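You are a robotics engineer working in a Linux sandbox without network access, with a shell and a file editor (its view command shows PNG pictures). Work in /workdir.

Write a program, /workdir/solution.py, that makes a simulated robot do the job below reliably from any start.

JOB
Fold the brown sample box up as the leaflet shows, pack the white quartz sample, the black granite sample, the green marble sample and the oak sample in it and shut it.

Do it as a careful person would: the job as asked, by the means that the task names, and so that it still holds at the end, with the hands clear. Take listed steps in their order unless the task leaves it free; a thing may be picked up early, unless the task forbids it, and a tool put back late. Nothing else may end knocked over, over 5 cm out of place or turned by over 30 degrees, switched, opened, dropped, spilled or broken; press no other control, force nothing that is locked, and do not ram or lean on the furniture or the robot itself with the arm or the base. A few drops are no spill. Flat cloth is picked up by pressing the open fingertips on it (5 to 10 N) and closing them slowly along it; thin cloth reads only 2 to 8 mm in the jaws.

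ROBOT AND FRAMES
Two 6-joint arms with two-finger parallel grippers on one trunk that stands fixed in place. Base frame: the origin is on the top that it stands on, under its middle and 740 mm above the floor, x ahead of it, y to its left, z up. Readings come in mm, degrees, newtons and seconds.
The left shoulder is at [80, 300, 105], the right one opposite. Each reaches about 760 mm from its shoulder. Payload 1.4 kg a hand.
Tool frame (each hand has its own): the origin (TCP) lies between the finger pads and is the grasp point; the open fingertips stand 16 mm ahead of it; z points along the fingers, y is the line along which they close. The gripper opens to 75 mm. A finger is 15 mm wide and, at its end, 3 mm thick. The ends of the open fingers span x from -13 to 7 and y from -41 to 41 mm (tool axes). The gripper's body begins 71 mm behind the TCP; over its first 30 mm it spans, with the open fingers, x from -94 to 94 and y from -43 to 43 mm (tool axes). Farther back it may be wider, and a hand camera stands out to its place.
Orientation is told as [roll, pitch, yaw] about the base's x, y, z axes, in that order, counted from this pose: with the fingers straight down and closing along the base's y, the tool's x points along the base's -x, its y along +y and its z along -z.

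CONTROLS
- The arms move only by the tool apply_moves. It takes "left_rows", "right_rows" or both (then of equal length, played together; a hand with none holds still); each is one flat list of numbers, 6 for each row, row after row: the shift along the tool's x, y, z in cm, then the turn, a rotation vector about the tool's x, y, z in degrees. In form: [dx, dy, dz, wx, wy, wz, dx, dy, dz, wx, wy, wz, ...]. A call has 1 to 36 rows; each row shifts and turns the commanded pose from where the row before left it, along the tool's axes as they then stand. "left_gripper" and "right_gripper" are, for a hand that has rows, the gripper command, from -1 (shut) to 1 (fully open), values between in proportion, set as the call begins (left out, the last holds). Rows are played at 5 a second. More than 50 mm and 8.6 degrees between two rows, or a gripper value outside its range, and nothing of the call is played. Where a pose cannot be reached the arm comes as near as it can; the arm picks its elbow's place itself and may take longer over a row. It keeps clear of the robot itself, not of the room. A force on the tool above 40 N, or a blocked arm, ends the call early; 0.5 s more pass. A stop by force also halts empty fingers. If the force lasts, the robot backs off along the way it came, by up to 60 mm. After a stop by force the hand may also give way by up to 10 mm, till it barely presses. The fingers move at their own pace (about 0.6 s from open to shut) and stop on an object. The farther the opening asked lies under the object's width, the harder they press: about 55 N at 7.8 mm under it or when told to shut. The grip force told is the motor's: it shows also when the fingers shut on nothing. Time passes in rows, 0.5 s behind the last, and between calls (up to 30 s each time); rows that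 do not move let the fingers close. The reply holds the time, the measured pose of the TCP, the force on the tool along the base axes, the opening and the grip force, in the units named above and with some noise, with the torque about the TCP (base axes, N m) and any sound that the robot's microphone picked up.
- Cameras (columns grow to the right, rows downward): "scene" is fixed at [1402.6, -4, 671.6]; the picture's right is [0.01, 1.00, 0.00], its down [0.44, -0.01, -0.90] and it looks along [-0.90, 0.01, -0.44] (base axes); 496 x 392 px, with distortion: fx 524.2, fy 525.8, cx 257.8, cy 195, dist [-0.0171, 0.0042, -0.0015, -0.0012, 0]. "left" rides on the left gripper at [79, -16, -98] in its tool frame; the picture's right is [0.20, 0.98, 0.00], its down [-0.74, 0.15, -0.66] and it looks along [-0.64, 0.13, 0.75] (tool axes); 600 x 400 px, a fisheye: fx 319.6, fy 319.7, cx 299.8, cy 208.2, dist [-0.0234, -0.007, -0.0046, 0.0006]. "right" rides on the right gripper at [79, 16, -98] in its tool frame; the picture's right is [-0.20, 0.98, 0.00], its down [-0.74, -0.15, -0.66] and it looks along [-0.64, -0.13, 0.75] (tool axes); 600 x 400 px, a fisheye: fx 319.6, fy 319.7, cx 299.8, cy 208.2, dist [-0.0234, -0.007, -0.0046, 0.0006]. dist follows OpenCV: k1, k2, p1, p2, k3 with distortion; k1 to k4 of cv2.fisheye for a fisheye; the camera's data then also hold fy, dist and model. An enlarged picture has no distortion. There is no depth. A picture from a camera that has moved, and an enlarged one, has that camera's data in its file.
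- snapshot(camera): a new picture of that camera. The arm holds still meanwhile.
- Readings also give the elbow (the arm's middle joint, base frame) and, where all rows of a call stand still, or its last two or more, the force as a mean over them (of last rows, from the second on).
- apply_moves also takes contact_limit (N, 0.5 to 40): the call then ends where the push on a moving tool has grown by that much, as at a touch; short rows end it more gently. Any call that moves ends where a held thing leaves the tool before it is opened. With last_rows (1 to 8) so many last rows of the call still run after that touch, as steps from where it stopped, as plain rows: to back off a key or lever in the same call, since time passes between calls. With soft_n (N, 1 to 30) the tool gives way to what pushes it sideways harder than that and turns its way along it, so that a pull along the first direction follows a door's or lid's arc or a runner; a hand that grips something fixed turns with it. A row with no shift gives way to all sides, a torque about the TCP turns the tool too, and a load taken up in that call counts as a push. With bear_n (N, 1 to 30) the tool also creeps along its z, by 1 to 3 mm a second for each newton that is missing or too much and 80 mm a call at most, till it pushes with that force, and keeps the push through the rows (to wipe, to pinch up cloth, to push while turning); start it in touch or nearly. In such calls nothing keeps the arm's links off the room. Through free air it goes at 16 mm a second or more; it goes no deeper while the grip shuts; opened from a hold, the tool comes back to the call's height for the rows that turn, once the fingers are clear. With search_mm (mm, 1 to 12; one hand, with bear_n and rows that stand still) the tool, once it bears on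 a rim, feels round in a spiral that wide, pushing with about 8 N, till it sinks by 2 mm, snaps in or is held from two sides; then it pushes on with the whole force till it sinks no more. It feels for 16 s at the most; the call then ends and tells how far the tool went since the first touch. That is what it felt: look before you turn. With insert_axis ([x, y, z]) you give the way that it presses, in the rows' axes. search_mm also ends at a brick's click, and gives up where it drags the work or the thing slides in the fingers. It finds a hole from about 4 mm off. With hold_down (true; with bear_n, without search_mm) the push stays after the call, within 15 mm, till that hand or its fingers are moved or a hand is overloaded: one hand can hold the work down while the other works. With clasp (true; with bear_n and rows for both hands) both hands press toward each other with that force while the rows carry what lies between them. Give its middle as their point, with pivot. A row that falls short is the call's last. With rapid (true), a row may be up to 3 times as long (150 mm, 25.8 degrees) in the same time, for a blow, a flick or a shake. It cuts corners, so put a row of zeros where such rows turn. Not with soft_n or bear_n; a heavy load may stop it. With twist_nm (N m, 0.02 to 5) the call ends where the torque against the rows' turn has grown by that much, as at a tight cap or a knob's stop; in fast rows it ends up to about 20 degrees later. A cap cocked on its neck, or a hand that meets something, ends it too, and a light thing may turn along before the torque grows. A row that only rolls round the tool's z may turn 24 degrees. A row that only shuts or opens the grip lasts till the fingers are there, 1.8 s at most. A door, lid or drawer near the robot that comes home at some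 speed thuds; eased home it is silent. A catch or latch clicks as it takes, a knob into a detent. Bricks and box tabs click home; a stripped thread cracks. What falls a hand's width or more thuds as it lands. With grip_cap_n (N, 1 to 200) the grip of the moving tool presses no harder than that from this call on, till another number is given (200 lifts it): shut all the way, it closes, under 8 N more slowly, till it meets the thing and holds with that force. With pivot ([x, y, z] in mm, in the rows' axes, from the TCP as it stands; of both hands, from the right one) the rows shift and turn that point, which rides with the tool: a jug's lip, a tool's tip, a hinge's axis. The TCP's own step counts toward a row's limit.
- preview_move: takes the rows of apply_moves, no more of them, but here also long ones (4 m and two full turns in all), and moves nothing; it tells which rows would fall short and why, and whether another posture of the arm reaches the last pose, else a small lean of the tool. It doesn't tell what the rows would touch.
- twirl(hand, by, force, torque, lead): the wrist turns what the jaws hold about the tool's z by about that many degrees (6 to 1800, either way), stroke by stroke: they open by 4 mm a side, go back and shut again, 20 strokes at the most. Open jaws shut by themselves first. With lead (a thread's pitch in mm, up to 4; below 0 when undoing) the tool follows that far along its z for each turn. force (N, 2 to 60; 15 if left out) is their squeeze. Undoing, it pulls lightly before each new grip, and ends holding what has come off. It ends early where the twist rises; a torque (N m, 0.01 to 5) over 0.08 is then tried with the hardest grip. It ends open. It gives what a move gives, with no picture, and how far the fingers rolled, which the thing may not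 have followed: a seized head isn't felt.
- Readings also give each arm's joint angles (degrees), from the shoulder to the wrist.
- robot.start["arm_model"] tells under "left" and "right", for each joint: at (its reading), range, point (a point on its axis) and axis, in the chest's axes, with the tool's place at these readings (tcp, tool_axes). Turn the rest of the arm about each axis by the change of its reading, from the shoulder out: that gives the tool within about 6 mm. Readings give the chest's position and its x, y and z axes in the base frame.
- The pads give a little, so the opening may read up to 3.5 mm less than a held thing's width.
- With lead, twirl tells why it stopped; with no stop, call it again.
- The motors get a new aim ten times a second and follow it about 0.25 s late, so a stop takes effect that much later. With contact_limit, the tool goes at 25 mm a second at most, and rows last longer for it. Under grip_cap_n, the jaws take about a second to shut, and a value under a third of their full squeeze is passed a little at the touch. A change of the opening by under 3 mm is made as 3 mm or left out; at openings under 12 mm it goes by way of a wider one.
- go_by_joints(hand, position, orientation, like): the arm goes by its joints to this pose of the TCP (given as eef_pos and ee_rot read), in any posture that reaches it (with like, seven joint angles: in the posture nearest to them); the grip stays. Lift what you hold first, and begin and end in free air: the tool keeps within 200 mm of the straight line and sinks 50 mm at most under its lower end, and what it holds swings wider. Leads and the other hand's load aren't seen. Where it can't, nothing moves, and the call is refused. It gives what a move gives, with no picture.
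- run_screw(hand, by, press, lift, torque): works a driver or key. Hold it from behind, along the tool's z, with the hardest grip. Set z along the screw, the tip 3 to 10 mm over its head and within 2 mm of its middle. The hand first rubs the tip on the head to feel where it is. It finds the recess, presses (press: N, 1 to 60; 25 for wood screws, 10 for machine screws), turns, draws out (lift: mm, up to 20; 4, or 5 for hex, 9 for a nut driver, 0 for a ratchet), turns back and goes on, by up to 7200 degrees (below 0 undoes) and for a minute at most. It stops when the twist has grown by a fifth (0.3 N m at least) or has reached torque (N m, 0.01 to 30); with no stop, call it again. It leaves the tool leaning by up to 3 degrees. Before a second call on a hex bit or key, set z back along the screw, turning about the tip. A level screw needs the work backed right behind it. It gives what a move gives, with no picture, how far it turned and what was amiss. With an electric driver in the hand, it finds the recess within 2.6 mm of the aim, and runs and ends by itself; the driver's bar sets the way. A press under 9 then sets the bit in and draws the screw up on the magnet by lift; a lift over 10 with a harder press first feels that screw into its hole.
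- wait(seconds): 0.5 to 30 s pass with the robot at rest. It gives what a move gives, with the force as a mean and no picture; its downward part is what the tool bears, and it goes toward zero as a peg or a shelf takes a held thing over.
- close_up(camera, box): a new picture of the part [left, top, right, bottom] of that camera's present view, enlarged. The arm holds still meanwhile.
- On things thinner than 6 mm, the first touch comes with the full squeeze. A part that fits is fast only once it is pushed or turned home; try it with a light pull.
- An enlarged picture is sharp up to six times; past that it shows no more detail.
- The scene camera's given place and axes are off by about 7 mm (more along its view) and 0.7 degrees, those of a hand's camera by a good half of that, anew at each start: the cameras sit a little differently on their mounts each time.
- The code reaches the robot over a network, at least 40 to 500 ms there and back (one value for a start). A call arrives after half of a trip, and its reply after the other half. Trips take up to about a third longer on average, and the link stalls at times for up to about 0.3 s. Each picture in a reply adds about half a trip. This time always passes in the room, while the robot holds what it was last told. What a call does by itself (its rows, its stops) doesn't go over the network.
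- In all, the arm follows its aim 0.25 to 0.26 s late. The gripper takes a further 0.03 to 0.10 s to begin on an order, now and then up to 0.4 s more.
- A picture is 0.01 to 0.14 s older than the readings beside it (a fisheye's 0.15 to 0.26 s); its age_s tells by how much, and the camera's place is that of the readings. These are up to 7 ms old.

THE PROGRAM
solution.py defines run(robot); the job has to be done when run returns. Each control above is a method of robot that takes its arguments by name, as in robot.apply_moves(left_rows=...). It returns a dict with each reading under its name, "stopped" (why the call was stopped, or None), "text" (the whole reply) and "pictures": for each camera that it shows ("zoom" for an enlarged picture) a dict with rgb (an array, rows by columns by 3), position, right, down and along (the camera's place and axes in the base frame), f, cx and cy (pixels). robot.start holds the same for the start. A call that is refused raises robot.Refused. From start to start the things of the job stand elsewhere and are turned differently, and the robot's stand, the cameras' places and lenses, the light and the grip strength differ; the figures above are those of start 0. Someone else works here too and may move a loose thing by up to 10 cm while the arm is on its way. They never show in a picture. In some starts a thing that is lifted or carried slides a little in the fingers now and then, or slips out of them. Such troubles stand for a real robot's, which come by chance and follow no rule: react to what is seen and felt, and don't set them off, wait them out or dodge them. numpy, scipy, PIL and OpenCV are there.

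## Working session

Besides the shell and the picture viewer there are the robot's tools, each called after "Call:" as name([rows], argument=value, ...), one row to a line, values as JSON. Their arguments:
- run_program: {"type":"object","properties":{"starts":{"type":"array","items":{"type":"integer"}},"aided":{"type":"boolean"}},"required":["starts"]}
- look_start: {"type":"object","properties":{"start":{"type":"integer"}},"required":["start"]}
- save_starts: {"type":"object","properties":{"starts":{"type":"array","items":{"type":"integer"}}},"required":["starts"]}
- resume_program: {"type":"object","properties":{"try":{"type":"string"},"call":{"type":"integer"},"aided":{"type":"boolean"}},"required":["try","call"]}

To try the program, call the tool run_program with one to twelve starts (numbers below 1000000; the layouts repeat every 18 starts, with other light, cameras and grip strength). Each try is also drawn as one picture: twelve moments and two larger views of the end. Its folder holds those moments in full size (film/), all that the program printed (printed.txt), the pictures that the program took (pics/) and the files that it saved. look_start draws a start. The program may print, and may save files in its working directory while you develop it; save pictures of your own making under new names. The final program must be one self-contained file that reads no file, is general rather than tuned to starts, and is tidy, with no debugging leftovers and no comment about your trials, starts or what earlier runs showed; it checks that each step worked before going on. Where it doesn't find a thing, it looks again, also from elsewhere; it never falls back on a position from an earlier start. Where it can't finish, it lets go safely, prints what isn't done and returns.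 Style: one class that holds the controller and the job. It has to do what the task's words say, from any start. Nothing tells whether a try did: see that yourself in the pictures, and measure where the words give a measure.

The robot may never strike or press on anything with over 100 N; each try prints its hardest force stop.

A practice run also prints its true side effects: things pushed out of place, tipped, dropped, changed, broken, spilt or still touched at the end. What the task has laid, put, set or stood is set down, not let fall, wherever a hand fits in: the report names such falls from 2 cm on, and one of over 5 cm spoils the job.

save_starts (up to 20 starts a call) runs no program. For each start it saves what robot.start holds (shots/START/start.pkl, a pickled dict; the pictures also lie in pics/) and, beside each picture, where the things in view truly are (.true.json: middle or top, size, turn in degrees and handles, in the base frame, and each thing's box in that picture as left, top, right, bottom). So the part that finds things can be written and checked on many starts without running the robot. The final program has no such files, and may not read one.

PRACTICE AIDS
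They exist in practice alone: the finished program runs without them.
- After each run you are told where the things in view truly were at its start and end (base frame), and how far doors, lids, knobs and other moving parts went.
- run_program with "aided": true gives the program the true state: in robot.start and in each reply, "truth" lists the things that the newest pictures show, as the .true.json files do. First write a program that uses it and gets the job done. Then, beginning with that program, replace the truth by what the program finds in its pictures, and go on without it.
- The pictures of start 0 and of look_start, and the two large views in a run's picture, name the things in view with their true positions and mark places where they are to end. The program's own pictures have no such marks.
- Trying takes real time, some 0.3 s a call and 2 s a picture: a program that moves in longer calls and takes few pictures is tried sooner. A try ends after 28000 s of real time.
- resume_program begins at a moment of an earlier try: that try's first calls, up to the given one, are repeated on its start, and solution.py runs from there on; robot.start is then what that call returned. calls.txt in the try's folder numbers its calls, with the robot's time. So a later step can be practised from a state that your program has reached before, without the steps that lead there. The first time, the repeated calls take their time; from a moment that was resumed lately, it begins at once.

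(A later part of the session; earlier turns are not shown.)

```bash
cd /workdir; cat src/d_motion.py src/f_plan.py
```

```text
class BoxPacker:
    """The controller and the job. A step that fails raises RuntimeError."""

    def __init__(self, robot):
        self.robot = robot
        self.reading = robot.start
        self.offset = {camera: np.zeros(6) for camera in ERRORS}
        self.mount = {hand: ZERO for hand in HANDS}
        self.place, self.angles = np.array([-999., 0, 0]), dict.fromkeys(CREASES, 0.)
        self.doubts = np.diag(FIRST_DOUBTS ** 2)
        self.samples, self.packed, self.carrying = {}, [], None
        self.lenses, self.tray = {}, np.zeros(CELLS.shape[:2], bool)
        self.to_thing = self.to_tall = self.to_void = np.full(CELLS.shape[:2], 999.)
        self.worker, self.holding, self.level, self.rehearsal = None, None, 0., None
        self.sent = {hand: self.read(hand) for hand in HANDS}
        self.aim = {hand: Aim(*self.sent[hand], 75.) for hand in HANDS}
        self.heard = ''

    # -------------------------------------------------------------------------------- moving

    def call(self, control, **arguments):
        reply = getattr(self.robot, control)(**arguments)
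        if 'left_eef_pos' in reply:
            self.reading = reply
        self.heard += ''.join(line for line in reply['text'].split('\n') if line.startswith('heard'))
        return reply

    def read(self, hand):
        """The fingertips' pose as the motors tell it."""
        axes = Rotation.from_euler('xyz', self.reading[f'{hand}_ee_rot'], degrees=True).as_matrix() @ DOWN
        return np.array(self.reading[f'{hand}_eef_pos'], float) + axes @ TIP, axes

    def joints(self, hand):
        return inverse(hand, *self.read(hand)) + self.offset[hand]

    def pose(self, hand):
        return forward(hand, self.joints(hand))

    def jaws(self, hand):
        return self.reading[f'{hand}_opening']

    def felt(self, hand):
        """The force that the fingertips exert, from how far the soft joints trail their command."""
        joints = inverse(hand, *self.read(hand))
        torque = STIFFNESS * np.radians(inverse(hand, *self.sent[hand]) - joints)
        weight = np.array([1, 1, 1, 4, 4, 4.])
        return np.linalg.lstsq(levers(hand, joints)[0] * weight[:, None], torque * weight, rcond=None)[0]

    def resync(self, hand):
        """In free air: gives the arm a known command, from which the rows count on."""
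        tip, axes = self.read(hand)
        tip = tip + 10 * UP
        self.call('go_by_joints', hand=hand, position=(tip - axes @ TIP).tolist(),
                  orientation=Rotation.from_matrix(axes @ DOWN).as_euler('xyz', degrees=True).tolist())
        self.sent[hand] = tip, axes
        self.aim[hand] = Aim(*self.pose(hand), self.aim[hand].jaws)

    def move(self, ways, mm=30., still=0):
        """Takes the hands through their lists of aims together, by at most `mm` a row."""
        steps = {hand: [] for hand in ways}
        for index in range(max(map(len, ways.values()))):
            legs = {hand: (self.aim[hand], way[min(index, len(way) - 1)]) for hand, way in ways.items()}
            turns = {hand: turn_of(a.axes.T @ b.axes) for hand, (a, b) in legs.items()}
            count = int(np.ceil(max(max(length(b.tip - a.tip) / mm, length(turns[hand]) / 8, length(b.push - a.push) / 3.5, .5)
                                    for hand, (a, b) in legs.items())))
            for hand, (a, b) in legs.items():
                steps[hand] += [Aim(a.tip + t * (b.tip - a.tip), a.axes @ turn_by(t * turns[hand]), b.jaws,
                                    a.push + t * (b.push - a.push), a.twist + t * (b.twist - a.twist))
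                                for t in np.arange(1, count + 1) / count]
                self.aim[hand] = b
        poses = {}
        for hand, aims in steps.items():
            aims = stacked(aims + aims[-1:] * still)
            joints = joints_for(hand, aims)
            if spare(joints).min() < -8:
                self.aim.update({hand: Aim(*self.pose(hand), self.jaws(hand)) for hand in ways})
                raise RuntimeError(f'the {hand} hand does not reach')
            asked = bent(hand, joints, aims.push, aims.twist) - self.offset[hand]
            poses[hand] = list(zip(*forward(hand, np.clip(asked, LOW + 1, HIGH - 1))))
        self.play(poses)

    def play(self, poses):
        """Sends poses as rows. The jaws get the opening of the hands' last aims."""
        index, count = 0, len(next(iter(poses.values())))
        while index < count:
            rows, reached = {hand: [] for hand in poses}, []
            while index < count and len(reached) < 36:
                shifts, turns = {}, {}
                for hand in poses:
                    (tip, axes), (next_tip, next_axes) = self.sent[hand], poses[hand][index]
                    shifts[hand] = (next_tip - next_axes @ TIP - tip + axes @ TIP) @ axes
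                    turns[hand] = turn_of(axes.T @ next_axes)
                parts = 1 + int(max(max(length(shifts[hand]) / 49, length(turns[hand]) / 8.5) for hand in poses))
                for hand in poses:
                    tip, axes = self.sent[hand]
                    rows[hand] += [*(shifts[hand] / parts / 10), *(turns[hand] / parts)]
                    next_axes = axes @ turn_by(turns[hand] / parts)
                    self.sent[hand] = tip + axes @ shifts[hand] / parts + (next_axes - axes) @ TIP, next_axes
                reached.append(index)
                index += parts == 1
            reply = self.call('apply_moves', **{f'{hand}_rows': np.round(rows[hand], 4).tolist() for hand in poses},
                              **{f'{hand}_gripper': float(np.clip(self.aim[hand].jaws / 37.5 - 1, -1, 1)) for hand in poses})
            if reply['stopped']:
                self.sent = {hand: self.read(hand) for hand in HANDS}
                if 'left the tool' in reply['stopped'] and not self.carrying:
                    index = reached[int(re.search(r'row (\d+)|$', reply['stopped']).group(1) or len(reached)) - 1]
                    continue
            if reply['stopped'] or 'short by' in reply['text']:
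                self.aim = {hand: Aim(*self.pose(hand), self.aim[hand].jaws) for hand in HANDS}
                raise RuntimeError(reply['stopped'] or 'a move fell short')

    # -------------------------------------------------------------------------------- finding room

    def in_room(self, aim):
        return carried(aim, *frame_of(self.place))

    def gap_to_things(self, middles):
        """An arm's least gap to the robot and to what stands on the table, but for the box."""
        tips = middles[..., FIRST_FINGER:FIRST_FINGER + 2, :]
        gaps = [gap_to_robot(middles), gap_to_table(middles), np.where(tips[..., 2] < 16, looked_up(self.to_void, tips), 999).min(-1)]
        for field, height in ((self.to_thing, LOW_THINGS), (self.to_tall, TALL_THINGS)):
            aside, above = looked_up(field, middles[..., 2:, :]), middles[..., 2:, 2] - height
            gaps.append((np.hypot(aside.clip(0), above.clip(0)) + np.maximum(aside, above).clip(max=0) - RADII[2:]).min(-1))
        return np.min(gaps, 0)

    def gap_round_box(self, places, angles, clear_to):
        """The box's least gap, at each of these places, to things, to the table's edge and to the robot's mounts."""
        flat, points = card_points(angles)
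        axes, origin = frame_of(places)
        placed = origin[:, None] + points @ np.swapaxes(axes, 1, 2)
        borne = length(flat[:, :2] - [0, 10]) < 120
        high = placed[:, (flat[:, 1] < clear_to) | (points[:, 2] > 5), None, :2]
        return np.min([np.where(points[:, 2] < LOW_THINGS + 20, looked_up(self.to_thing, placed), looked_up(self.to_tall, placed)).min(1),
                       looked_up(self.to_void, placed[:, borne]).min(1),
                       (length(high - MOUNTS[:, :2]) - MOUNTS[:, 2]).min((1, 2), initial=999)], 0)

    def ways_to(self, hand, goal):
        """Joint paths [way, step, joint] from a hand's aim to a goal, what each costs, and the arm's balls."""
        first, last, rest = (joints_for(hand, aim) for aim in (self.aim[hand], goal, REST[hand]))
        middle, swing = (first + last) / 2, np.arange(6) == 0
        paths, costs = [], []
        for via, rise in product((middle, np.where(swing, first, last), np.where(swing, last, first), rest), (0, 7, 15, 26, 40)):
            lift = np.array([0, -rise, 0, 0, 0, 0])
            corners = np.array([first, first + lift, via + lift, last + lift, last])
            covered = np.r_[0, np.cumsum(length(np.diff(corners, axis=0)) + 1e-3)]
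            paths.append(np.stack([np.interp(np.linspace(0, covered[-1], 121), covered, joint) for joint in corners.T], 1))
            costs.append(covered[-1] / 50)
        paths = np.array(paths)
        middles = balls(hand, paths[:, ::4], max(self.jaws(hand), goal.jaws))
        axes, origin = frame_of(self.place)
        gaps = np.minimum(self.gap_to_things(middles), gap_to_box((middles - origin) @ axes, RADII, self.angles))
        tips = middles[:, :, FIRST_FINGER]
        wanted = np.min([gaps[:, end] + length(tips - tips[:, end]) / 5 for end in ([0], [-1])], 0).clip(max=22)
        return paths, np.array(costs) + (wanted - gaps).max(1).clip(0), middles

    def travel(self, goals):
        """Takes hands through free air to their aims, by the shortest of some ways that keep clear of everything.
        Tells whether there was one."""
        options, goals = {}, {hand: goal for hand, goal in goals.items() if length(goal.tip - self.aim[hand].tip) > .1}
        if not goals:
            return True
        for hand in HANDS:
            if hand in goals:
                options[hand] = self.ways_to(hand, goals[hand])
            else:
                options[hand] = None, np.zeros(1), bulk(hand, self.aim[hand])[2][None, None]
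        (_, left_costs, left), (_, right_costs, right) = options.values()
        gaps = np.array([gap_between_arms(way, right) for way in left])
        wanted = np.minimum(gaps[0, 0, [0, -1]].min() - 1, 15)
        costs = left_costs[:, None] + right_costs + 4 * (wanted - gaps.min(-1)).clip(0)
        if not costs.min() < 45:
            return False
        chosen = dict(zip(HANDS, np.unravel_index(costs.argmin(), costs.shape)))
        poses = {hand: forward(hand, options[hand][0][chosen[hand]]) for hand in goals}
        rows = np.max([np.maximum(length(np.diff(tips, axis=0)) / 42, length(turn_of(np.swapaxes(axes[1:], 1, 2) @ axes[:-1])) / 7)
                       for tips, axes in poses.values()], 0).cumsum()
        picks = np.searchsorted(rows, np.linspace(0, rows[-1], 2 + int(rows[-1]))[1:-1]).tolist() + [119]
        self.move({hand: [Aim(tips[k + 1], axes[k + 1], goals[hand].jaws) for k in picks[:-1]] + [goals[hand]]
                   for hand, (tips, axes) in poses.items()}, mm=50, still=2)
        return True

    def go_to(self, goals):
        """Takes hands to their aims. One that has none, and does not hold the box, goes to its rest."""
        rests = {hand: REST[hand]._replace(jaws=self.aim[hand].jaws) for hand in HANDS if not self.holding or hand == self.worker}
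        if not self.travel({**rests, **goals}):
            for hand in 2 * list(rests):
                self.travel({hand: rests[hand]})
            if not self.travel(goals):
                raise RuntimeError('there is no free way for the hands')

    def rehearse(self, step, angles):
        """The aims [style, aim] that a step's manoeuvre would go through, and the ways to hold the box for it."""
        present, self.angles, aims = self.angles, angles, {}
        for hand, styles in step.styles.items():
            ways = []
            for style in styles:
                self.rehearsal = []
                step.script(*style)
                ways.append(stacked(self.rehearsal))
            aims[hand] = stacked(ways)
        self.angles, self.rehearsal = present, None
        return Plan(step, angles, aims, step.holds and step.holds(angles))

    def room_of(self, hand, ways, place):
        """The room that a hand has along each of these ways in the box's frame, and its balls as asked for."""
        ways = carried(ways, *frame_of(place))
        room = 3 * spare(joints_for(hand, ways)).min(-1)
        near = np.flatnonzero(room > -15)
        reach, standing, asked = bulk(hand, picked(ways, near))
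        room[near] = np.min([3 * reach, self.gap_to_things(standing), gap_to_robot(asked) + 5], 0).min(-1, initial=AMPLE)
        return room, dict(zip(near, np.stack([standing, asked], 1)))

    def choose(self, plan, place):
        """The hand, the style and the hold that leave the most room for a step with the box at this place."""
        best = Choice(-15., None, None, None, None)
        for hand, aims in plan.aims.items():
            rooms, bulks = self.room_of(hand, aims, place)
            if plan.holds and rooms.max() > best.room:
                push = max(aims.push[0] * [1, 1, 0], key=length)
                holds = bearing(plan.holds, push)
                hold_rooms, hold_bulks = self.room_of(OTHER[hand], holds, place)
            for style in np.argsort(-rooms)[:3]:
                room, hold = rooms[style], None
                if plan.holds and room > best.room:
                    good = np.flatnonzero(hold_rooms > max(best.room, min(room, hold_rooms.max()) - 20))
                    if not len(good):
                        continue
                    held = np.array([hold_bulks[index][:, -1:] for index in good])
                    close = np.argsort(length(bulks[style][1, :, FIRST_HAND] - held[:, 1, 0, FIRST_HAND].mean(0)))[:12:2]
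                    gaps = np.minimum(gap_between_arms(bulks[style][:, close], held).min((1, 2)), hold_rooms[good])
                    hold = good[gaps.argmax()]
                    room = min(room, gaps.max(), gap_between_arms(bulks[style], hold_bulks[hold][:, -1:]).min())
                if room > best.room:
                    best = Choice(room, hand, plan.step.styles[hand][style], picked(aims, style), plan.holds and picked(plan.holds, hold))
        return best

    def reach_at(self, places, plan, moments=6):
        """A quick upper bound of the room that a step has at each of these places."""
        axes, origin = frame_of(places[:, None])
        best = np.full(len(places), -99.)
        for hand, aims in plan.aims.items():
            for style in range(len(aims.tip)):
                rooms = np.full(len(places), AMPLE)
                for moment in np.linspace(0, aims.tip.shape[1] - 1, moments).astype(int):
                    left = rooms > best.clip(0)
                    aim = carried(picked(aims, (style, moment)), axes[left, 0], origin[left, 0])
                    rooms[left] = np.minimum(rooms[left], 3 * spare(joints_for(hand, aim)))
                best = np.maximum(best, np.where(rooms > 0, rooms, -99))
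        return best

    def moving_plan(self, goal):
        if self.angles['front wall'] > 80:
            script, styles = self.carry, list(product((1, -1), (0, 20, 35, 50)))
        else:
            script, styles = self.drag, list(product((0, 170), range(0, 360, 45), (5, 25)))
        step = Step('move the box', partial(script, goal), {hand: styles for hand in HANDS}, None, {}, -999)
        return self.rehearse(step, self.angles)

    def slides_freely(self, goal):
        gaps = self.gap_round_box(self.place + shift_to(goal, self.place) * np.linspace(0, 1, 25)[:, None], self.angles, -999)
        return gaps.min() > min(gaps[0] - 6, 0)

    def steps_to_places(self):
        """For each place, how many steps of the grid the box has to be slid to get there."""
        free = self.gap_round_box(PLACES.reshape(-1, 3), self.angles, -999).reshape(PLACES.shape[:3]) > 7
        free[free] = self.reach_at(PLACES[free], self.moving_plan(self.place), 1) > 15
        steps = np.where(free, apart(PLACES, self.place) / 20, 999)
        seeds = [index for index in np.argsort(steps, None)[:60] if self.slides_freely(PLACES.reshape(-1, 3)[index])]
        steps.flat[np.setdiff1d(np.arange(steps.size), seeds)] = 999
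        stride = length(np.indices((3, 3, 3)).T - 1.)
        for _ in range(70):
            steps = np.where(free, ndimage.grey_erosion(np.pad(steps, [(0, 0), (0, 0), (1, 1)], 'wrap'), structure=-stride)[..., 1:-1], 999)
        return steps

    def find_place(self, plans):
        """A place for the box that serves the first of these steps, and as many of those after it as can be."""
        steps, shortlists = self.steps_to_places(), []
        kept, bounds = np.flatnonzero(steps < 999), AMPLE
        places = PLACES.reshape(-1, 3)
        for plan in plans:
            bounds = np.minimum(bounds, self.gap_round_box(places[kept], plan.angles, plan.step.clear_to))
            kept, bounds = kept[bounds > 0], bounds[bounds > 0]
            bounds = np.minimum(bounds, self.reach_at(places[kept], plan))
            kept, bounds = kept[bounds > 0], bounds[bounds > 0]
            if not len(kept):
                break
            shortlists.append((places[kept], bounds, 2 * len(shortlists) - steps.flat[kept] / 8))
        best, found = -99, None
        for count, (places, bounds, merits) in reversed(list(enumerate(shortlists, 1))):
            order, hopes = list(plans[:count]), bounds.clip(max=ENOUGH + 4) + merits
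            for _ in range(150 if count > 1 else 400):
                hopes[bounds.clip(max=ENOUGH) + merits < best + .5] = -99
                index = hopes.argmax()
                if hopes[index] <= -99:
                    break
                room, least = min(bounds[index], ENOUGH), max(best - merits[index], LEAST)
                for turn, plan in enumerate(order):
                    room = min(room, self.choose(plan, places[index]).room)
                    if room <= least:
                        order.insert(0, order.pop(turn))
                        break
                else:
                    best, found = room + merits[index], places[index]
                hopes -= (ENOUGH - room) / 2 * np.exp(-(apart(places, places[index]) / 50) ** 2)
                hopes[index] = -99
        if found is None:
            raise RuntimeError(f'there is no room to {plans[0].step.words}')
        return found

    def move_toward(self, goal):
        """A plan that slides the box to a goal, or as far along the way there as one grip allows."""
        steps, way = self.steps_to_places(), [goal]
        while True:
            gaps = apart(PLACES, way[-1])
            before = np.where(gaps < 36, steps + .99 * gaps / 20, 999)
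            before[gaps < 1] = 999
            if before.min() >= min(steps[gaps < 1].min() + .01, 999):
                break
            way.append(PLACES.reshape(-1, 3)[before.argmin()])
        for least in (ENOUGH, LEAST):
            for stop in way:
                if apart(stop, self.place) > min(30, apart(goal, self.place) - 1) and self.slides_freely(stop):
                    plan = self.moving_plan(stop)
                    if self.choose(plan, self.place).room >= least:
                        return plan
        raise RuntimeError('no hand can move the box')
```

```bash
cd /workdir; cat src/g_fold.py src/h_job.py
```

```text
    # -------------------------------------------------------------------------------- working on the box

    def work(self, *aims, mm=30., still=0):
        """Takes the working hand through aims in the box's frame, while the other one holds the box."""
        if self.rehearsal is not None:
            self.rehearsal += aims
            return
        ways = {self.worker: [self.in_room(aim._replace(tip=aim.tip + self.level * UP)) for aim in aims]}
        if self.holding:
            ways[OTHER[self.worker]] = [bearing(self.holding, aim.push) for aim in ways[self.worker]]
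        self.move(ways, mm, still)

    def pause(self, seconds):
        if self.rehearsal is None:
            self.call('wait', seconds=seconds)

    def height_reached(self):
        return 0. if self.rehearsal is not None else self.pose(self.worker)[0][2] - self.level

    def land(self, aim):
        """Sets the working hand down on the table. Its heights then count from where it has felt the table."""
        self.work(raised(aim, 20), raised(aim, 8), raised(aim, 2), raised(aim, -5))
        self.level = self.height_reached()

    def hold_lid(self, angle, force):
        if self.rehearsal is None:
            aim = self.in_room(behind_lid(0, 90, angle, push=-force * UP))
            self.holding = aim._replace(axes=self.holding.axes)

    # -------------------------------------------------------------------------------- the manoeuvres
    # They are written in the box's frame. A style is one way to hold the hand for them.

    def riding(self, aim, goal):
        """The aims of a hand that rides along with the box to a goal."""
        axes, origin = frame_of(self.place)
        way = self.place + shift_to(goal, self.place) * np.linspace(0, 1, 11)[:, None]
        aims = carried(carried(aim, *frame_of(way)), axes.T, -origin @ axes)._replace(jaws=np.full(len(way), aim.jaws))
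        return [picked(aims, index) for index in range(len(way))]

    def arrive(self, goal):
        if self.rehearsal is None:
            self.place = np.array(goal)
            self.doubt(PLACE, (8, 8, 5))

    def drag(self, goal, y, heading, lean):
        """Slides the blank over the table with two fingertips pressed on it."""
        touch = Aim(np.array([0, y, CARD]), tool(heading, lean, heading + 180), 60.)
        way = self.riding(touch, goal)
        self.work(raised(touch, 75))
        self.work(raised(touch, 20), raised(touch, 6), touch, touch._replace(push=-9 * UP))
        self.work(*[b._replace(push=3 * (b.tip - a.tip) / (length(b.tip - a.tip) + .5) - 9 * UP) for a, b in zip(way, way[1:])], mm=12)
        self.work(way[-1], raised(way[-1], 10), raised(way[-1], 75))
        self.arrive(goal)

    def carry(self, goal, way, lean):
        """Slides the box over the table by its front wall."""
        aims = self.riding(on_front(way, lean), goal)
        self.work(raised(aims[0], 50)._replace(jaws=36))
        self.work(aims[0]._replace(jaws=36), mm=15)
        self.work(aims[0], still=3)
        self.work(*aims[1:], mm=15)
        self.work(aims[-1]._replace(jaws=36), still=2)
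        self.work(raised(aims[-1], 50)._replace(jaws=36))
        self.arrive(goal)

    def pry_up(self, at, force, stiffness):
        """Bends a flat strip up by the friction of a pad on its edge, so that a fingertip gets under it."""
        self.work(at(WALL + 7, 65, 40, 4.5))
        self.land(at(WALL + 7, 0, 40, 4.5))
        self.work(at(WALL + 7, 0, 40, 4.5, (0, -3)), at(WALL - 2, 0, 40, 4.5, (-7, -4)), at(WALL - 4, 0, 40, 4.5, (-force, -6)))
        for angle in (17, 37):
            self.work(swept(at, WALL - 4, angle, 4.5 - angle / 3, force, min(5.3, angle * stiffness)), mm=4)
        self.work(at(WALL - 4, 13, 40, 0, (-3, 0)), at(WALL + 7, 13, 40, 4.5), mm=8)

    def get_under(self, at):
        self.work(at(WALL + 7, -3, 40, 10), mm=6)
        self.work(at(WALL + 7, 0, 40, 10, (0, -2)), at(WALL - 2, 0, 40, 10, (-6, -2)))

    def fold_side(self, sign, flip):
        at = across(sign * HALF * EX, sign * EX, flip)
        if self.angles[f'{NAME[sign]} side'] < 40:
            self.pry_up(at, 15, .26)
            self.get_under(at)
            self.work(at(WALL - 4, 0, 40, 10, (-11, -2)))
            for angle, force in ((25, 11), (45, 8), (60, 5)):
                self.work(swept(at, WALL - 4, angle, 10 - angle / 6, force, 5.3), mm=4)
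        else:
            self.work(at(45, 80, 16))
            self.work(at(45, 30, 16))
        self.work(at(13, 37, 16, 0, (-5, 0)), at(-10, 36, 16, 4, (-4, -1)), at(-29, 30, 16, 8, (-4.5, -2)), mm=6)
        self.pause(8)
        self.work(at(-26, 40, 16, 8), at(20, 60, 16, 4), at(30, 80, 16))

    def fold_ear(self, sign, end, flip):
        """Sweeps an ear round with one finger, then pinches it toward its side wall, which sets its crease."""
        crease, out, on, axes = np.array([sign * HALF, end * EAR_CREASE, 30.]), sign * EX, end * EY, tool(90 * flip)
        lead, finger = 24 if axes[:, 0] @ on > 0 else 6, -np.sign(axes[:, 1] @ out)

        def at(x, y, jaws, push=ZERO):
            return by_finger(crease + out * x + on * (y + lead), axes, jaws, finger, push)

        def round_at(angle):
            c, s = cos_sin(angle)
            return at(12 - 40 * s, 36 * c + 1.5, 55, -1.5 * (out * c + on * s) * np.clip(angle / 30, 0, 1))

        first = min(self.angles[f'{NAME[sign]} {END[end]} ear'] - 32, 40)
        self.work(raised(round_at(first), 50))
        self.work(*map(round_at, np.linspace(first, 135, 12)), mm=10)
        self.work(at(-22, -38, 24), mm=10, still=2)
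        if end > 0:
            self.work(at(-5, -40, 8)._replace(jaws=5), mm=10, still=5)
        self.work(at(-26, -25, 45), raised(at(-26, -25, 45), 50), mm=12)

    def raise_front(self, flip):
        strip, wall = across((TOP_CREASE + INNER_CREASE) / 2 * EY, -EY, flip), across(-HALF * EY, -EY, flip)
        self.pry_up(strip, 13, .133)
        self.get_under(strip)
        for angle, force, lift in ((15, 5, 2.2), (30, 4, 2.2), (50, 2.5, 1.5), (70, 1.5, 1.5), (100, 0, 1.5)):
            self.work(swept(wall, 92, angle, 10 - angle / 10, force, lift), mm=8)
        self.work(wall(70, 85, 40), wall(80, 100, 40), mm=15)

    def lock_front(self, flip):
        """Rolls the wall's top over the ears, pinches the inner wall against the front wall and presses its tabs home."""
        at = across(-HALF * EY + 12 * tool(90 * flip - 90)[:, 0], -EY, flip)

        def inner(far, high, jaws=46, push=(0, 0)):
            return at(far, high, jaws, 0, push, -1)

        for _ in range(4):
            self.work(inner(80, 100))
            self.work(inner(78, 55), inner(45, 65, push=(-1, .5)), mm=15)
            self.work(inner(5, 80, push=(-2, 0)), inner(-12, 76, push=(-2, -1)), inner(-25, 65, push=(-2, -2)),
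                      inner(-34, 53, push=(-1, -4)), mm=6)
            self.work(inner(-36, 44, push=(0, -6)), inner(-27, 42, push=(1, -7)), inner(-36, 38, push=(0, -7)),
                      inner(-27, 36, push=(1, -7)), inner(-35, 30, push=(1, -6)), mm=5)
            if self.height_reached() < 39:
                break
            self.work(inner(-25, 60), inner(0, 100), mm=15)
        else:
            return
        self.work(inner(-35, 24, push=(1, -5)), mm=5)
        self.work(inner(-29, 16, 32, (0, -3)), inner(-29, 4, 32, (0, -3)), inner(-29, 8, 32), mm=5)
        for jaws in (26, 22, 19, 16, 12):
            self.work(at(2, 8, jaws), still=2)
        self.work(at(10, 8, 30), still=2)
        self.work(at(10, 80, 30), mm=15)
        top = Aim(np.array([0, -72., WALL]), tool(90 * flip - 90))
        self.work(raised(top, 32), still=2)
        self.work(raised(top, 8), top, mm=8)
        for force in (6, 12, 19):
            self.work(top._replace(push=-force * UP))
        self.work(raised(top, 5), raised(top, 45))

    def raise_back(self, way, lean):
        """Tips the box back by its front wall. That creases the back wall, which then holds the lid up."""
        self.work(raised(on_front(way, lean, 36), 50))
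        self.work(on_front(way, lean, 36), mm=15)
        self.work(on_front(way, lean), still=3)
        self.work(*[raised(on_front(way, lean, tilt=tilt), -3) for tilt in range(10, 91, 10)], mm=12)
        self.pause(8)
        self.work(*[raised(on_front(way, lean, tilt=tilt), -1) for tilt in range(75, -1, -15)], mm=15)
        self.work(on_front(way, lean, 36), still=2)
        self.work(raised(on_front(way, lean, 36), 50))

    def roll_wing(self, sign, slant):
        """Takes a wing of the raised lid between the fingers and rolls it up."""
        back, lid = self.angles['back wall'], self.angles['lid']
        high, (c_slant, s_slant) = max(back, 44 - lid), cos_sin(slant)

        def at(back, angle, jaws=0., twist=0.):
            (origin, along, inward), (c, s) = on_lid(back, lid), cos_sin(angle)
            out = sign * EX * c + inward * s
            return Aim(origin + along * (226 - LID_CREASE) + sign * WING_CREASE * EX + 23 * out,
                       fingers(-along * c_slant - out * s_slant, -out), jaws, ZERO, -sign * twist * along)

        first = np.clip(self.angles[f'{NAME[sign]} lid wing'], 0, 60)
        self.work(drawn_back(at(back, first, 40), 55))
        self.work(at(back, first, 40), mm=15)
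        self.work(at(back, first), still=3)
        self.work(at(high, first), *[at(high, angle, twist=.15) for angle in np.linspace(first, 130, 7)[1:]])
        self.pause(3)
        self.work(at(high, 110), at(high, 90), at(back, 76))
        self.work(at(back, 76, 24), still=2)
        self.work(drawn_back(at(back, 76, 24), 55))

    def roll_flap(self, way, slant):
        """Rolls the lid's flap up. It is left short of square: its spring is what keeps the lid shut."""
        back, lid, (c_slant, s_slant) = self.angles['back wall'], self.angles['lid'], cos_sin(slant)

        def at(back, angle, jaws=0., twist=0.):
            (origin, along, inward), (c, s) = on_lid(back, lid), cos_sin(angle)
            out = along * c + inward * s
            return Aim(origin + along * (FLAP_CREASE - LID_CREASE) + 14 * out - 5 * way * EX,
                       fingers(-out * c_slant - way * EX * s_slant, -way * EX), jaws, ZERO, twist * EX)

        first = np.clip(self.angles['lid flap'], 0, 45)
        self.work(drawn_back(at(back, first, 40), 55))
        self.work(at(back, first, 40), mm=15)
        self.work(at(back, first), still=3)
        self.work(*[at(back + t * (4 - lid - back), first + t * (112 - first), twist=.15) for t in np.linspace(0, 1, 9)[1:]], mm=15)
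        self.pause(8)
        self.work(at(9 - lid, 85), at(20 - lid, 65))
        self.work(at(20 - lid, 60, 44), still=2)
        self.work(drawn_back(at(24 - lid, 58, 44), 55))

    def press_wing(self, sign, heading, lean):
        """Presses a wing flat onto the lid, so that it springs back to a little more than square."""
        axes = tool(heading, lean, 90 - 90 * sign)

        def at(far, high, push=ZERO):
            return Aim(np.array([sign * (WING_CREASE + far), 205, high]), axes, 0., push)

        self.work(at(40, 75))
        self.work(at(40, 22))
        self.work(at(10, 25, -sign * EX), at(-5, 27, -2 * sign * EX), at(-20, 22, -2 * sign * EX - 2 * UP), at(-27, 7, -6 * UP), mm=7)
        self.pause(2)
        self.work(at(-15, 30), at(10, 75), mm=12)

    def put_in(self, slot, heading, lean):
        held = Aim(np.array([*slot, CARD + GRIP_HEIGHT]), tool(heading, lean, heading + 180))
        self.work(raised(held, 62))
        self.work(raised(held, 22), raised(held, 8), raised(held, 3), raised(held, -1.5), mm=15)
        self.work(held._replace(jaws=54), still=2)
        self.work(raised(held, 70)._replace(jaws=54))

    def shut_lid(self, heading, toward_front, x):
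        """Bends the flap in while the other hand, which holds the lid ajar, lowers it."""
        axes = tool(heading, 50, toward_front)

        def at(lid, angle, far, force=0., off=0.):
            (origin, along, inward), (c, s) = on_lid(90, lid), cos_sin(angle)
            out, into = along * c + inward * s, inward * c - along * s
            return Aim(origin + along * (FLAP_CREASE - LID_CREASE) + far * out - (4 + off) * into + x * EX, axes, 0., force * into)

        self.work(at(70, 60, 28, off=25))
        self.work(at(70, 60, 28), at(70, 80, 28, 2), at(70, 106, 28, 3.5), mm=8)
        self.hold_lid(78, 2)
        self.work(at(78, 104, 22, 4), mm=6)
        self.hold_lid(80, 2)
        self.work(at(78, 104, 16, off=30), mm=10)
        self.hold_lid(86, 3)
        self.work(raised(drawn_back(at(78, 104, 16, off=30), 30), 20))

    def press_lid(self, flip):
        """Presses with one finger on the lid and one on the front wall, which leaves the lid flush."""
        at = across(-HALF * EY, -EY, flip)
        self.work(at(-2, 100, 24))
        self.work(at(-2, 62, 24), at(-2, WALL + 3, 24), at(-2, WALL + 1, 24, 0, (0, -5)), mm=8)
        self.work(at(-2, 60, 24), at(-2, 100, 24))

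    # -------------------------------------------------------------------------------- the steps

    def folding_steps(self, angles):
        def both(*choices):
            return {hand: list(product(*choices)) for hand in HANDS}

        flips = both((1, -1))
        for sign, name in NAME.items():
            yield Step(f'fold the {name} side up', partial(self.fold_side, sign), flips,
                       partial(presses, [(-25 * sign, 0)], 15), {f'{name} side': (77, 66)}, 130)
        for (sign, name), (end, which) in product(NAME.items(), END.items()):
            yield Step(f'fold the {name} {which} ear in', partial(self.fold_ear, sign, end), flips,
                       partial(presses, [(-35 * sign, -20 * end)], 12), {f'{name} {which} ear': (78, 62) if end < 0 else (95, 84)}, 130)
        on_floor = partial(presses, [(0, 25)], 15)
        yield Step('fold the front wall up', self.raise_front, flips, on_floor, {'front wall': (45, 25)}, 130)
        yield Step('lock the front wall', self.lock_front, flips, on_floor, LOCKED, 130)
        on_floor, rolls = partial(presses, [(0, -40), (0, -5)], 12), []
        for sign, name in NAME.items():
            rolls.append(Step(f'bend the {name} wing', partial(self.roll_wing, sign), both((0, 15, 30)), on_floor, {f'{name} lid wing': (70, 55)}))
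        rolls.append(Step('bend the flap', self.roll_flap, both((1, -1), (0, 20)), on_floor, {'lid flap': (58, 40), 'back wall': (22, -9)}))
        if not all(is_done(step, angles) for step in rolls):
            yield Step('fold the back wall up', self.raise_back, both((1, -1), (20, 35, 50)), None, {'back wall': (38, 25)})
        yield from rolls
        for sign, name in NAME.items():
            yield Step(f'set the {name} wing', partial(self.press_wing, sign), both((0, 90, 180, 270), (0, 15, 25)),
                       lambda angles, sign=sign: presses([(-40 * sign, 112)], 12, {**angles, 'back wall': 0, 'lid': 0}),
                       {f'{name} lid wing': (98, 88), 'back wall': (15, -9)})

    def grip_on(self, name, hand, lean):
        """The best grip on a sample with this hand, for putting it down at this lean, and the room that it has."""
        x, y, yaw = self.samples[name]
        turns = list(product((0, 12), yaw + np.arange(0, 360, 90)))
        grips = [Aim(np.array([x, y, TRAY_FLOOR + GRIP_HEIGHT]), tool(turn, lean + more, turn + 180), 62.) for more, turn in turns]
        rooms = self.room_of(hand, stacked([stacked([raised(grip, 40), raised(grip, 70)]) for grip in grips]), ZERO)[0]
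        reach, middles, _ = bulk(hand, stacked(grips))
        others = np.array([(*place[:2], TRAY_FLOOR) for other, place in self.samples.items() if other != name] + [999 * UP])
        rooms = np.min([rooms, 3 * reach, gap_to_robot(middles), 2 * gap_between(middles, RADII, others, np.full(len(others), 26)) + 5], 0)
        best = np.argmax(rooms.clip(max=ENOUGH) + rooms / 10 - np.array(turns)[:, 0] / 2)
        return rooms[best], grips[best]

    def packing_steps(self, angles):
        for name in [name for name in SLOTS if name not in self.packed]:
            styles = {}
            for hand, lean in product(HANDS, PICK_LEANS):
                if self.grip_on(name, hand, lean)[0] > LEAST:
                    for heading in (0, 90, 180, 270):
                        if clear_of_box(Aim(np.array([*SLOTS[name], CARD + GRIP_HEIGHT]), tool(heading, lean, heading + 180), 54.), angles) > 1:
                            styles.setdefault(hand, []).append((heading, lean))
            if not styles:
                raise RuntimeError(f'no hand reaches the {name} sample')
            yield Step(f'pack the {name} sample', partial(self.put_in, SLOTS[name]), styles, None, {}, 999, name)

    def shutting_steps(self, angles):
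        styles = [(heading, to, 90 + to) for heading in range(0, 360, 45) for to in (-60, -90, -120)]
        ajar = {**angles, 'back wall': 90, 'lid': 70, 'lid flap': 100}
        step = Step('shut the lid', self.shut_lid, {'left': styles}, None, {'back wall': (90, 80), 'lid': (88, 80), 'lid flap': (90, -9)})
        gaps = clear_of_box(self.rehearse(step, ajar).aims['left'], ajar)[:, 3]
        styles = [style for style, gap in zip(styles, gaps) if gap > 0]
        yield step._replace(styles={hand: styles for hand in HANDS}, holds=lid_lifts)
        yield Step('press the lid home', self.press_lid, {hand: [(1,), (-1,)] for hand in HANDS}, None, {'lid': (90, 88)})

    def plans_left(self):
        """The steps still to do, each planned for the angles that those before it will leave."""
        angles = self.angles
        for steps in (self.folding_steps, self.packing_steps, self.shutting_steps):
            for step in steps(angles):
                if step.sample or not is_done(step, angles):
                    yield self.rehearse(step, angles)
                    angles = after(step, angles)

    # -------------------------------------------------------------------------------- the job

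    def get_ready(self):
        """Draws the hands in, and finds the box, the samples and what else is on the table."""
        self.lenses = {camera: self.shot_of(camera, picture) for camera, picture in self.reading['pictures'].items()}
        for hand in HANDS:
            self.resync(hand)
        self.move({hand: [drawn_in(hand, SIDE[hand] * azimuth_of(self.aim[hand].tip - FOOT[hand]))] for hand in HANDS})
        shots = [self.lenses[hand] for hand in HANDS] + self.survey()
        self.map_table(shots)
        self.find_box(shots)
        self.map_table(shots + self.find_samples(list(SLOTS)))

    def make_room(self, plan):
        """Slides the box to where the hands can do this step, unless they can where it is."""
        goal = None
        for _ in range(10):
            if min(self.choose(plan, self.place).room, self.gap_round_box(self.place[None], plan.angles, plan.step.clear_to)[0]) >= LEAST:
                if goal is None or apart(goal, self.place) < 25:
                    return
            if goal is None:
                plans = list(self.plans_left())
                goal = self.find_place([later for later in plans if later.step.clear_to == plan.step.clear_to])
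            self.carry_out(self.move_toward(goal))
            self.inspect([])
        raise RuntimeError('the box does not get to its place')

    def box_has_stayed(self, *cameras):
        place = self.place
        self.track([self.snap(camera) for camera in cameras])
        return apart(self.place, place) < 15

    def fetch(self, name, hand, lean):
        """Picks a sample up, after a look at it from just above."""
        for _ in range(3):
            grip = self.grip_on(name, hand, lean)[1]
            self.go_to({hand: raised(grip, 70)})
            blocks = self.blocks_in(self.snap(hand), grip.tip, 24)
            if not blocks or not looks_like(blocks[0][1], name, self.packed):
                self.find_samples([name for name in SLOTS if name not in self.packed])
                raise RuntimeError(f'the {name} sample is not where it was')
            self.samples[name] = blocks[0][0]
            grip, hover = self.grip_on(name, hand, lean)[1], grip
            if length(grip.tip - hover.tip) < 10 and length(turn_of(grip.axes.T @ hover.axes)) < 20:
                break
        self.move({hand: [raised(grip, 30), raised(grip, 10), grip]}, mm=15)
        self.move({hand: [grip._replace(jaws=0.)]}, still=4)
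        self.carrying = name
        self.move({hand: [raised(grip, 62)._replace(jaws=0.)]}, mm=20)
        if abs(self.jaws(hand) - SAMPLE) > 5:
            raise RuntimeError(f'the {name} sample is not in the hand')

    def carry_out(self, plan):
        """Does a step with the hands that have the most room for it. They look before they touch the box."""
        choice = self.choose(plan, self.place)
        if not choice.hand:
            raise RuntimeError(f'there is no room to {plan.step.words}')
        self.worker, self.level, helper = choice.hand, 0., OTHER[choice.hand]
        if plan.step.sample:
            self.fetch(plan.step.sample, self.worker, choice.style[1])
        if choice.hold:
            hold = [picked(choice.hold, index) for index in range(len(choice.hold.tip))]
            self.go_to({helper: self.in_room(hold[0])})
            if not self.box_has_stayed('scene', helper):
                raise RuntimeError('the box has been moved')
            self.move({helper: [self.in_room(aim) for aim in hold[1:]]}, mm=20)
            self.holding = self.aim[helper]
            if plan.step.holds is lid_lifts:
                self.angles = {**self.angles, 'back wall': 90, 'lid': 70}
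        self.go_to({self.worker: self.in_room(picked(choice.aims, 0))})
        if not self.box_has_stayed('scene', self.worker):
            raise RuntimeError('the box has been moved')
        plan.step.script(*choice.style)
        if self.holding:
            hold, self.holding = self.holding, None
            self.move({helper: [raised(hold, 0), raised(hold, 80 - hold.tip[2])]})

    def back_off(self):
        """After a mishap: eases the hands, frees them from the card and takes them up."""
        self.holding, eased = None, {hand: Aim(*self.pose(hand), self.aim[hand].jaws) for hand in HANDS}
        low = {hand: aim if self.carrying else aim._replace(jaws=max(aim.jaws, 24)) for hand, aim in eased.items() if aim.tip[2] < 150}
        for hand, aim in low.items():
            with suppress(RuntimeError):
                self.move({hand: [aim]}, still=2)
                self.move({hand: [raised(drawn_back(aim, 25), 10), raised(drawn_back(aim, 40), max(20, 60 - aim.tip[2]))]}, mm=15)

    def attempt(self, plan):
        step, before = plan.step, self.angles
        try:
            self.make_room(plan)
            self.carry_out(plan)
        except RuntimeError as trouble:
            print(f'Trying to {step.words}: {trouble}.')
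            self.back_off()
        else:
            self.angles = after(step, self.angles)
        self.inspect([name for name, (_, least) in step.result.items() if least > 0])
        if step.sample:
            self.check_packed(step.sample)
        elif not is_done(step, self.angles) and len(step.result) > 1:
            self.angles = {**before, **{name: self.angles[name] for name, (_, least) in step.result.items() if least > 0}}
            self.inspect(list(step.result))

    def check_packed(self, name):
        self.carrying = None
        self.packed.append(name)
        del self.samples[name]

    def run(self):
        tries, words = Counter(), 'find the box and the samples'
        try:
            self.get_ready()
            while plan := next(self.plans_left(), None):
                words = plan.step.words
                tries[words] += 1
                if tries[words] > 4:
                    raise RuntimeError('it has been tried four times')
                self.attempt(plan)
        except (RuntimeError, self.robot.Refused) as trouble:
            print(f'Not done: could not {words} or go on from there, since {trouble}.')
            self.back_off()
        with suppress(RuntimeError):
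            self.go_to({})


def run(robot):
    BoxPacker(robot).run()
```

```bash
cd /workdir; cat dev/e32.py; echo ------; cat dev/e33.py; echo -----; cat dev/e35.py; echo ----; cat dev/e36.py; cat runs/073_start0/printed.txt | head -70
```

```text
TRIES=1; STOP_AT='back wall'; STAY=True
def on_strip(wall, bend, along):
    parts = np.array([(WALL, wall), (6.7, wall + min(bend, 100)), (along, wall + bend), (1.5, wall + bend - 90)])
    c, s = cos_sin(parts[:, 1])
    return parts[:, 0] @ c, parts[:, 0] @ s + 1.5
def raise_front(self, flip):
    at = across(-HALF * EY, -EY, flip); E=99.
    self.work(at(E + 7, 65, 40, 4.5))
    self.land(at(E + 7, 0, 40, 4.5))
    self.work(at(E + 7, 0, 40, 4.5, (0, -3)), at(E - 2, 0, 40, 4.5, (-7, -4)), at(E - 3, 0, 40, 4.5, (-11, -5)))
    for far,high,lean,push in ((95,14,2,(-10,0)),(87,33,0,(-7,0)),(72,49,0,(-6.5,-1.5)),(55,52,-3,(-6,-2.5))):
        self.work(at(far,high,40,lean,push),mm=4)
    for w,b,push in ((13,95,(-4.5,-3)),(12,110,(-3.5,-3.5)),(12,125,(-2.5,-4))):
        self.work(at(*on_strip(w,b,35),8,0,push),mm=6)
    self.pause(6); self.rehearsal is None and self.rep()
    self.work(at(45,62,8),at(85,70,8),at(90,90,8),mm=12)
def lock_front(self, flip):
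    at = across(-HALF * EY + 12 * tool(90 * flip - 90)[:, 0], -EY, flip)
    def inner(far, high, jaws=52, push=(0, 0)): return at(far, high, jaws, 0, push, -1)
    def on(w,b,push=(0,0),along=35):
        far,high=on_strip(w,b,along); return inner(far+2,high,push=push)
    w0,b0=self.angles['front wall'],self.angles['wall top']+self.angles['inner wall']
    far,high=on_strip(w0,b0,35)
    self.work(inner(far+25, 100))
    self.work(inner(far+25, high-3),mm=15)
    self.work(on(w0,b0,along=30),on(w0+8,b0+8,(-2,.8),along=31),mm=6)
    for w,b,push in ((18,82,(-3.5,1.5)),(35,82,(-3.5,.5)),(55,80,(-2.5,-.5)),(72,80,(-2,-1.5)),(83,82,(-.5,-3)),(85,95,(1,-5)),(85,110,(2.5,-7)),(87,130,(3,-6))):
        if w>w0+5: self.work(on(w,b,push),mm=6)
    self.work(inner(-30, 22, push=(2, -5)), mm=5)
    self.work(inner(-29, 16, 32, (0, -3)), inner(-29, 4, 32, (0, -3)), inner(-29, 8, 32), mm=5)
    for jaws in (26, 22, 19, 16, 12):
        self.work(at(2, 8, jaws), still=2)
    self.work(at(10, 8, 30), still=2)
    self.work(at(10, 80, 30), mm=15)
    top = Aim(np.array([0, -72., WALL]), tool(90 * flip - 90))
    self.work(raised(top, 32), still=2)
    self.work(raised(top, 8), top, mm=8)
    for force in (6, 12, 19):
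        self.work(top._replace(push=-force * UP))
    self.work(raised(top, 5), raised(top, 45))
Z.lock_front=lock_front; Z.raise_front=raise_front
_fs=BoxPacker.folding_steps
def fs(self,angles):
    for st in _fs(self,angles):
        if st.words=='fold the front wall up': st=st._replace(result={'wall top':(62,35)})
        yield st
Z.folding_steps=fs
------
def lift_front(self, flip):
    at = across(-HALF * EY, -EY, flip)
    def held(wall, strip, jaws=0., force=0.):
        (c, s), (far, high) = cos_sin(wall), 26 * np.array(cos_sin(strip))
        return at(WALL * c + far, WALL * s + high + 1.5, jaws, 0, (-force * s, force * c), 0)
    wall = self.angles['front wall']; strip = wall + self.angles['wall top'] + self.angles['inner wall']
    self.work(raised(held(wall, strip, 44), 50))
    self.work(held(wall, strip, 44), mm=15)
    self.work(held(wall, 90), still=3)
    for angle in np.linspace(wall, 90, 7)[1:]:
        self.work(held(angle, 90, 0, 4), mm=8)
    self.pause(5)
    self.work(held(70, 90, 0, 2), held(45, 90), mm=10)
    self.work(held(45, 95, 44), still=2)
    self.work(raised(held(45, 95, 44), 45))
Z.lift_front=lift_front
def fs(self,angles):
    for st in _fs(self,angles):
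        if st.words=='fold the front wall up':
            yield st._replace(words='crease the top',result={'wall top':(62,30)})
            st=st._replace(script=self.lift_front,holds=partial(presses,[(0,5)],15))
        yield st
Z.folding_steps=fs
-----
def lock_front(self, flip):
    at = across(-HALF * EY + 12 * tool(90 * flip - 90)[:, 0], -EY, flip)
    def inner(far, high, jaws=52, push=(0, 0)): return at(far, high, jaws, 0, push, -1)
    def on(w,b,push=(0,0),along=36):
        far,high=on_strip(w,b,along); return inner(far,high,push=push)
    w0,b0=self.angles['front wall'],self.angles['wall top']+self.angles['inner wall']
    far,high=on_strip(w0,b0,32)
    self.work(inner(far+25, 110))
    self.work(inner(far+25, high),mm=15)
    self.work(on(w0,b0,along=32),mm=8)
    for w,b,push in ((38,58,(-1,0)),(55,62,(-1,0)),(70,66,(-1,-.5)),(85,72,(-1,-1.5)),(88,88,(0,-4)),(88,104,(0,-5)),(88,118,(.5,-5))):
        if w>w0+5: self.work(on(w,max(b,b0+5),push),mm=6)
    self.work(inner(-36, 30, 46, (0, -7)), mm=5); self.work(inner(-30, 26, 38, (0, -7)), mm=5)
    def astride(high, jaws, push=0): return at(-3.3 - max(jaws - 12, 0) / 2, high, jaws, 0, (0, -push), 0)
    for _ in range(3):
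        self.work(astride(22, 24, 4), still=1)
        self.work(astride(22, 12, 4), still=2)
        self.work(astride(10, 24, 2), still=2)
        if self.height_reached() < 16: break
    for jaws in (18, 12, 0):
        self.work(astride(8, jaws), still=2)
    self.work(astride(8,8), still=2)
    self.work(astride(4,8,6), still=2)
    self.work(astride(8,16), still=2)
    self.work(astride(8,30), still=2)
    self.work(astride(80,30), mm=15)
    top = Aim(np.array([0, -72., WALL]), tool(90 * flip - 90))
    self.work(raised(top, 32), still=2)
    self.work(raised(top, 8), top, mm=8)
    for force in (6, 12, 19):
        self.work(top._replace(push=-force * UP))
    self.work(raised(top, 5), raised(top, 45))
Z.lock_front=lock_front
----
def on_strip(wall, bend, along):
    parts = np.array([(WALL, wall), (6.7, wall + min(bend, 90)), (along + 1, wall + bend), (1.5, wall + bend - 90)])
    c, s = cos_sin(parts[:, 1])
    return parts[:, 0] @ c, parts[:, 0] @ s + 1.5
[314 757s] STEP lock the front wall cpu 0
[314 757s] DO lock the front wall  right (1,) room 21 hold 0,25,2 z-0,-62,-79 up-44,44
[317 762s] track at 310,51,43 err -3,-4,-1 s0.61/349 l0.54/211
[321 772s] track at 311,49,43 err -4,-2,-1 s0.47/287 r0.53/103
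[322 776s]    -12,-150,108 e0,-3,-2 F-0,0,1 op52 H0,-1,-17 | | box 4,-2,1
[323 777s]    -12,-149,76 e0,-2,1 F0,0,-0 op52 H0,-1,-16 | | box 4,-2,1
[324 779s]    -11,-125,75 e1,-3,-0 F-0,0,0 op52 H0,-1,-17 | WT=60 | box 4,-2,1
[325 780s]    -11,-108,77 e1,0,-2 F0,1,1 op52 H0,-2,-16 | FW=59 WT=63 RS=78 RFE=80 | box 4,-2,1
[326 782s]    -12,-88,76 e0,0,-2 F0,1,0 op52 H0,-1,-16 | FW=69 WT=69 RFE=83 | box 4,-2,1
[327 784s]    -11,-69,68 e1,-2,0 F-0,1,-2 op52 H0,-2,-16 | FW=83 IW=4 LFE=97 RFE=101 | box 4,-2,1
[328 786s]    -11,-64,55 e1,-3,1 F0,0,-5 op52 H-0,-0,-15 | FW=86 WT=82 IW=8 LS=86 LFE=103 RS=86 RFE=104 | box 4,-2,1
[329 787s]    -11,-65,43 e1,-4,-0 F0,0,-5 op52 H0,-0,-15 | WT=94 IW=11 LS=92 LFE=99 RS=90 RFE=89 | box 4,-2,1
[330 788s]    -11,-66,42 e1,-2,7 F0,-0,-8 op52 H0,-1,-17 | IW=14 | box 4,-2,1
[331 790s]    -11,-64,39 e1,-0,9 F0,-0,-10 op46 H0,-1,-16 | WT=92 IW=19 | box 4,-2,1
[332 791s]    -11,-63,38 e1,3,12 F1,-1,-12 op39 H0,-1,-16 | WT=89 IW=24 LFE=97 | box 4,-2,1
[333 792s]    -11,-67,34 e1,0,12 F0,0,-8 op24 H0,-1,-16 | FW=89 WT=98 IW=37 LFE=90 | box 4,-2,1
[334 794s]    -11,-72,33 e1,1,11 F0,-0,-8 op15 H0,-1,-16 | IW=62 | box 4,-2,1
[335 796s]    -11,-67,15 e1,0,5 F0,-0,-4 op23 H0,-1,-16 | | box 4,-2,1
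[336 798s]    -11,-69,15 e1,2,7 F0,-0,-3 op20 H0,-1,-16 | WT=90 IW=71 LS=89 | box 4,-2,1
[337 800s]    -12,-70,16 e0,3,8 F0,-1,-3 op15 H0,-1,-16 | WT=75 IW=95 | box 4,-2,1
[338 801s]    -11,-73,16 e1,0,8 F0,-0,-3 op8 H0,-2,-17 | WT=70 IW=111 | box 4,-2,1
[339 803s]    -11,-73,16 e1,0,8 F0,-0,-3 op8 H0,-1,-16 | | box 4,-2,1
[340 804s]    -11,-73,15 e1,-0,11 F1,0,-10 op8 H0,-1,-16 | | box 4,-2,1
[341 806s]    -11,-73,13 e1,-2,5 F0,0,-2 op16 H0,-1,-16 | | box 4,-2,1
[342 808s]    -11,-65,8 e1,-1,0 F0,0,-0 op30 H0,-1,-16 | | box 4,-2,1
[343 810s]    -11,-65,79 e1,-1,-1 F0,0,0 op30 H0,-1,-16 | IW=108 | box 5,-2,1
[344 811s]    0,-72,79 e0,0,-1 F0,-0,0 op0 H0,-1,-16 | | box 5,-2,1
[345 813s]    1,-72,53 e1,-0,5 F-0,0,-2 op0 H0,-1,-16 | | box 5,-2,1
[346 814s]    2,-73,52 e2,-1,4 F0,0,-7 op0 H0,-1,-16 | | box 5,-2,1
[347 816s]    2,-73,51 e2,-1,3 F0,0,-13 op0 H0,-1,-16 | | box 5,-2,1
[348 817s]    2,-72,50 e2,-0,2 F1,0,-19 op0 H0,-1,-16 | | box 5,-2,1
[349 819s]    1,-73,93 e1,-1,0 F0,0,-0 op0 H0,-1,-16 | | box 5,-2,1
[353 827s] track at 312,48,43 err -3,-3,-1 s0.53/375 r0.46/257 WT 85/70
[353 827s] measure True 2 s0.53/362 r0.46/275 FW 93 IW 105
[353 827s] inspect at 312,48,43 err -3,-3,-1 s0.53/362 r0.46/275 FW 93/90 WT 84/70 IW 105/108
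[353 827s] STEP fold the back wall up cpu 6
[353 827s] END cpu 6
```

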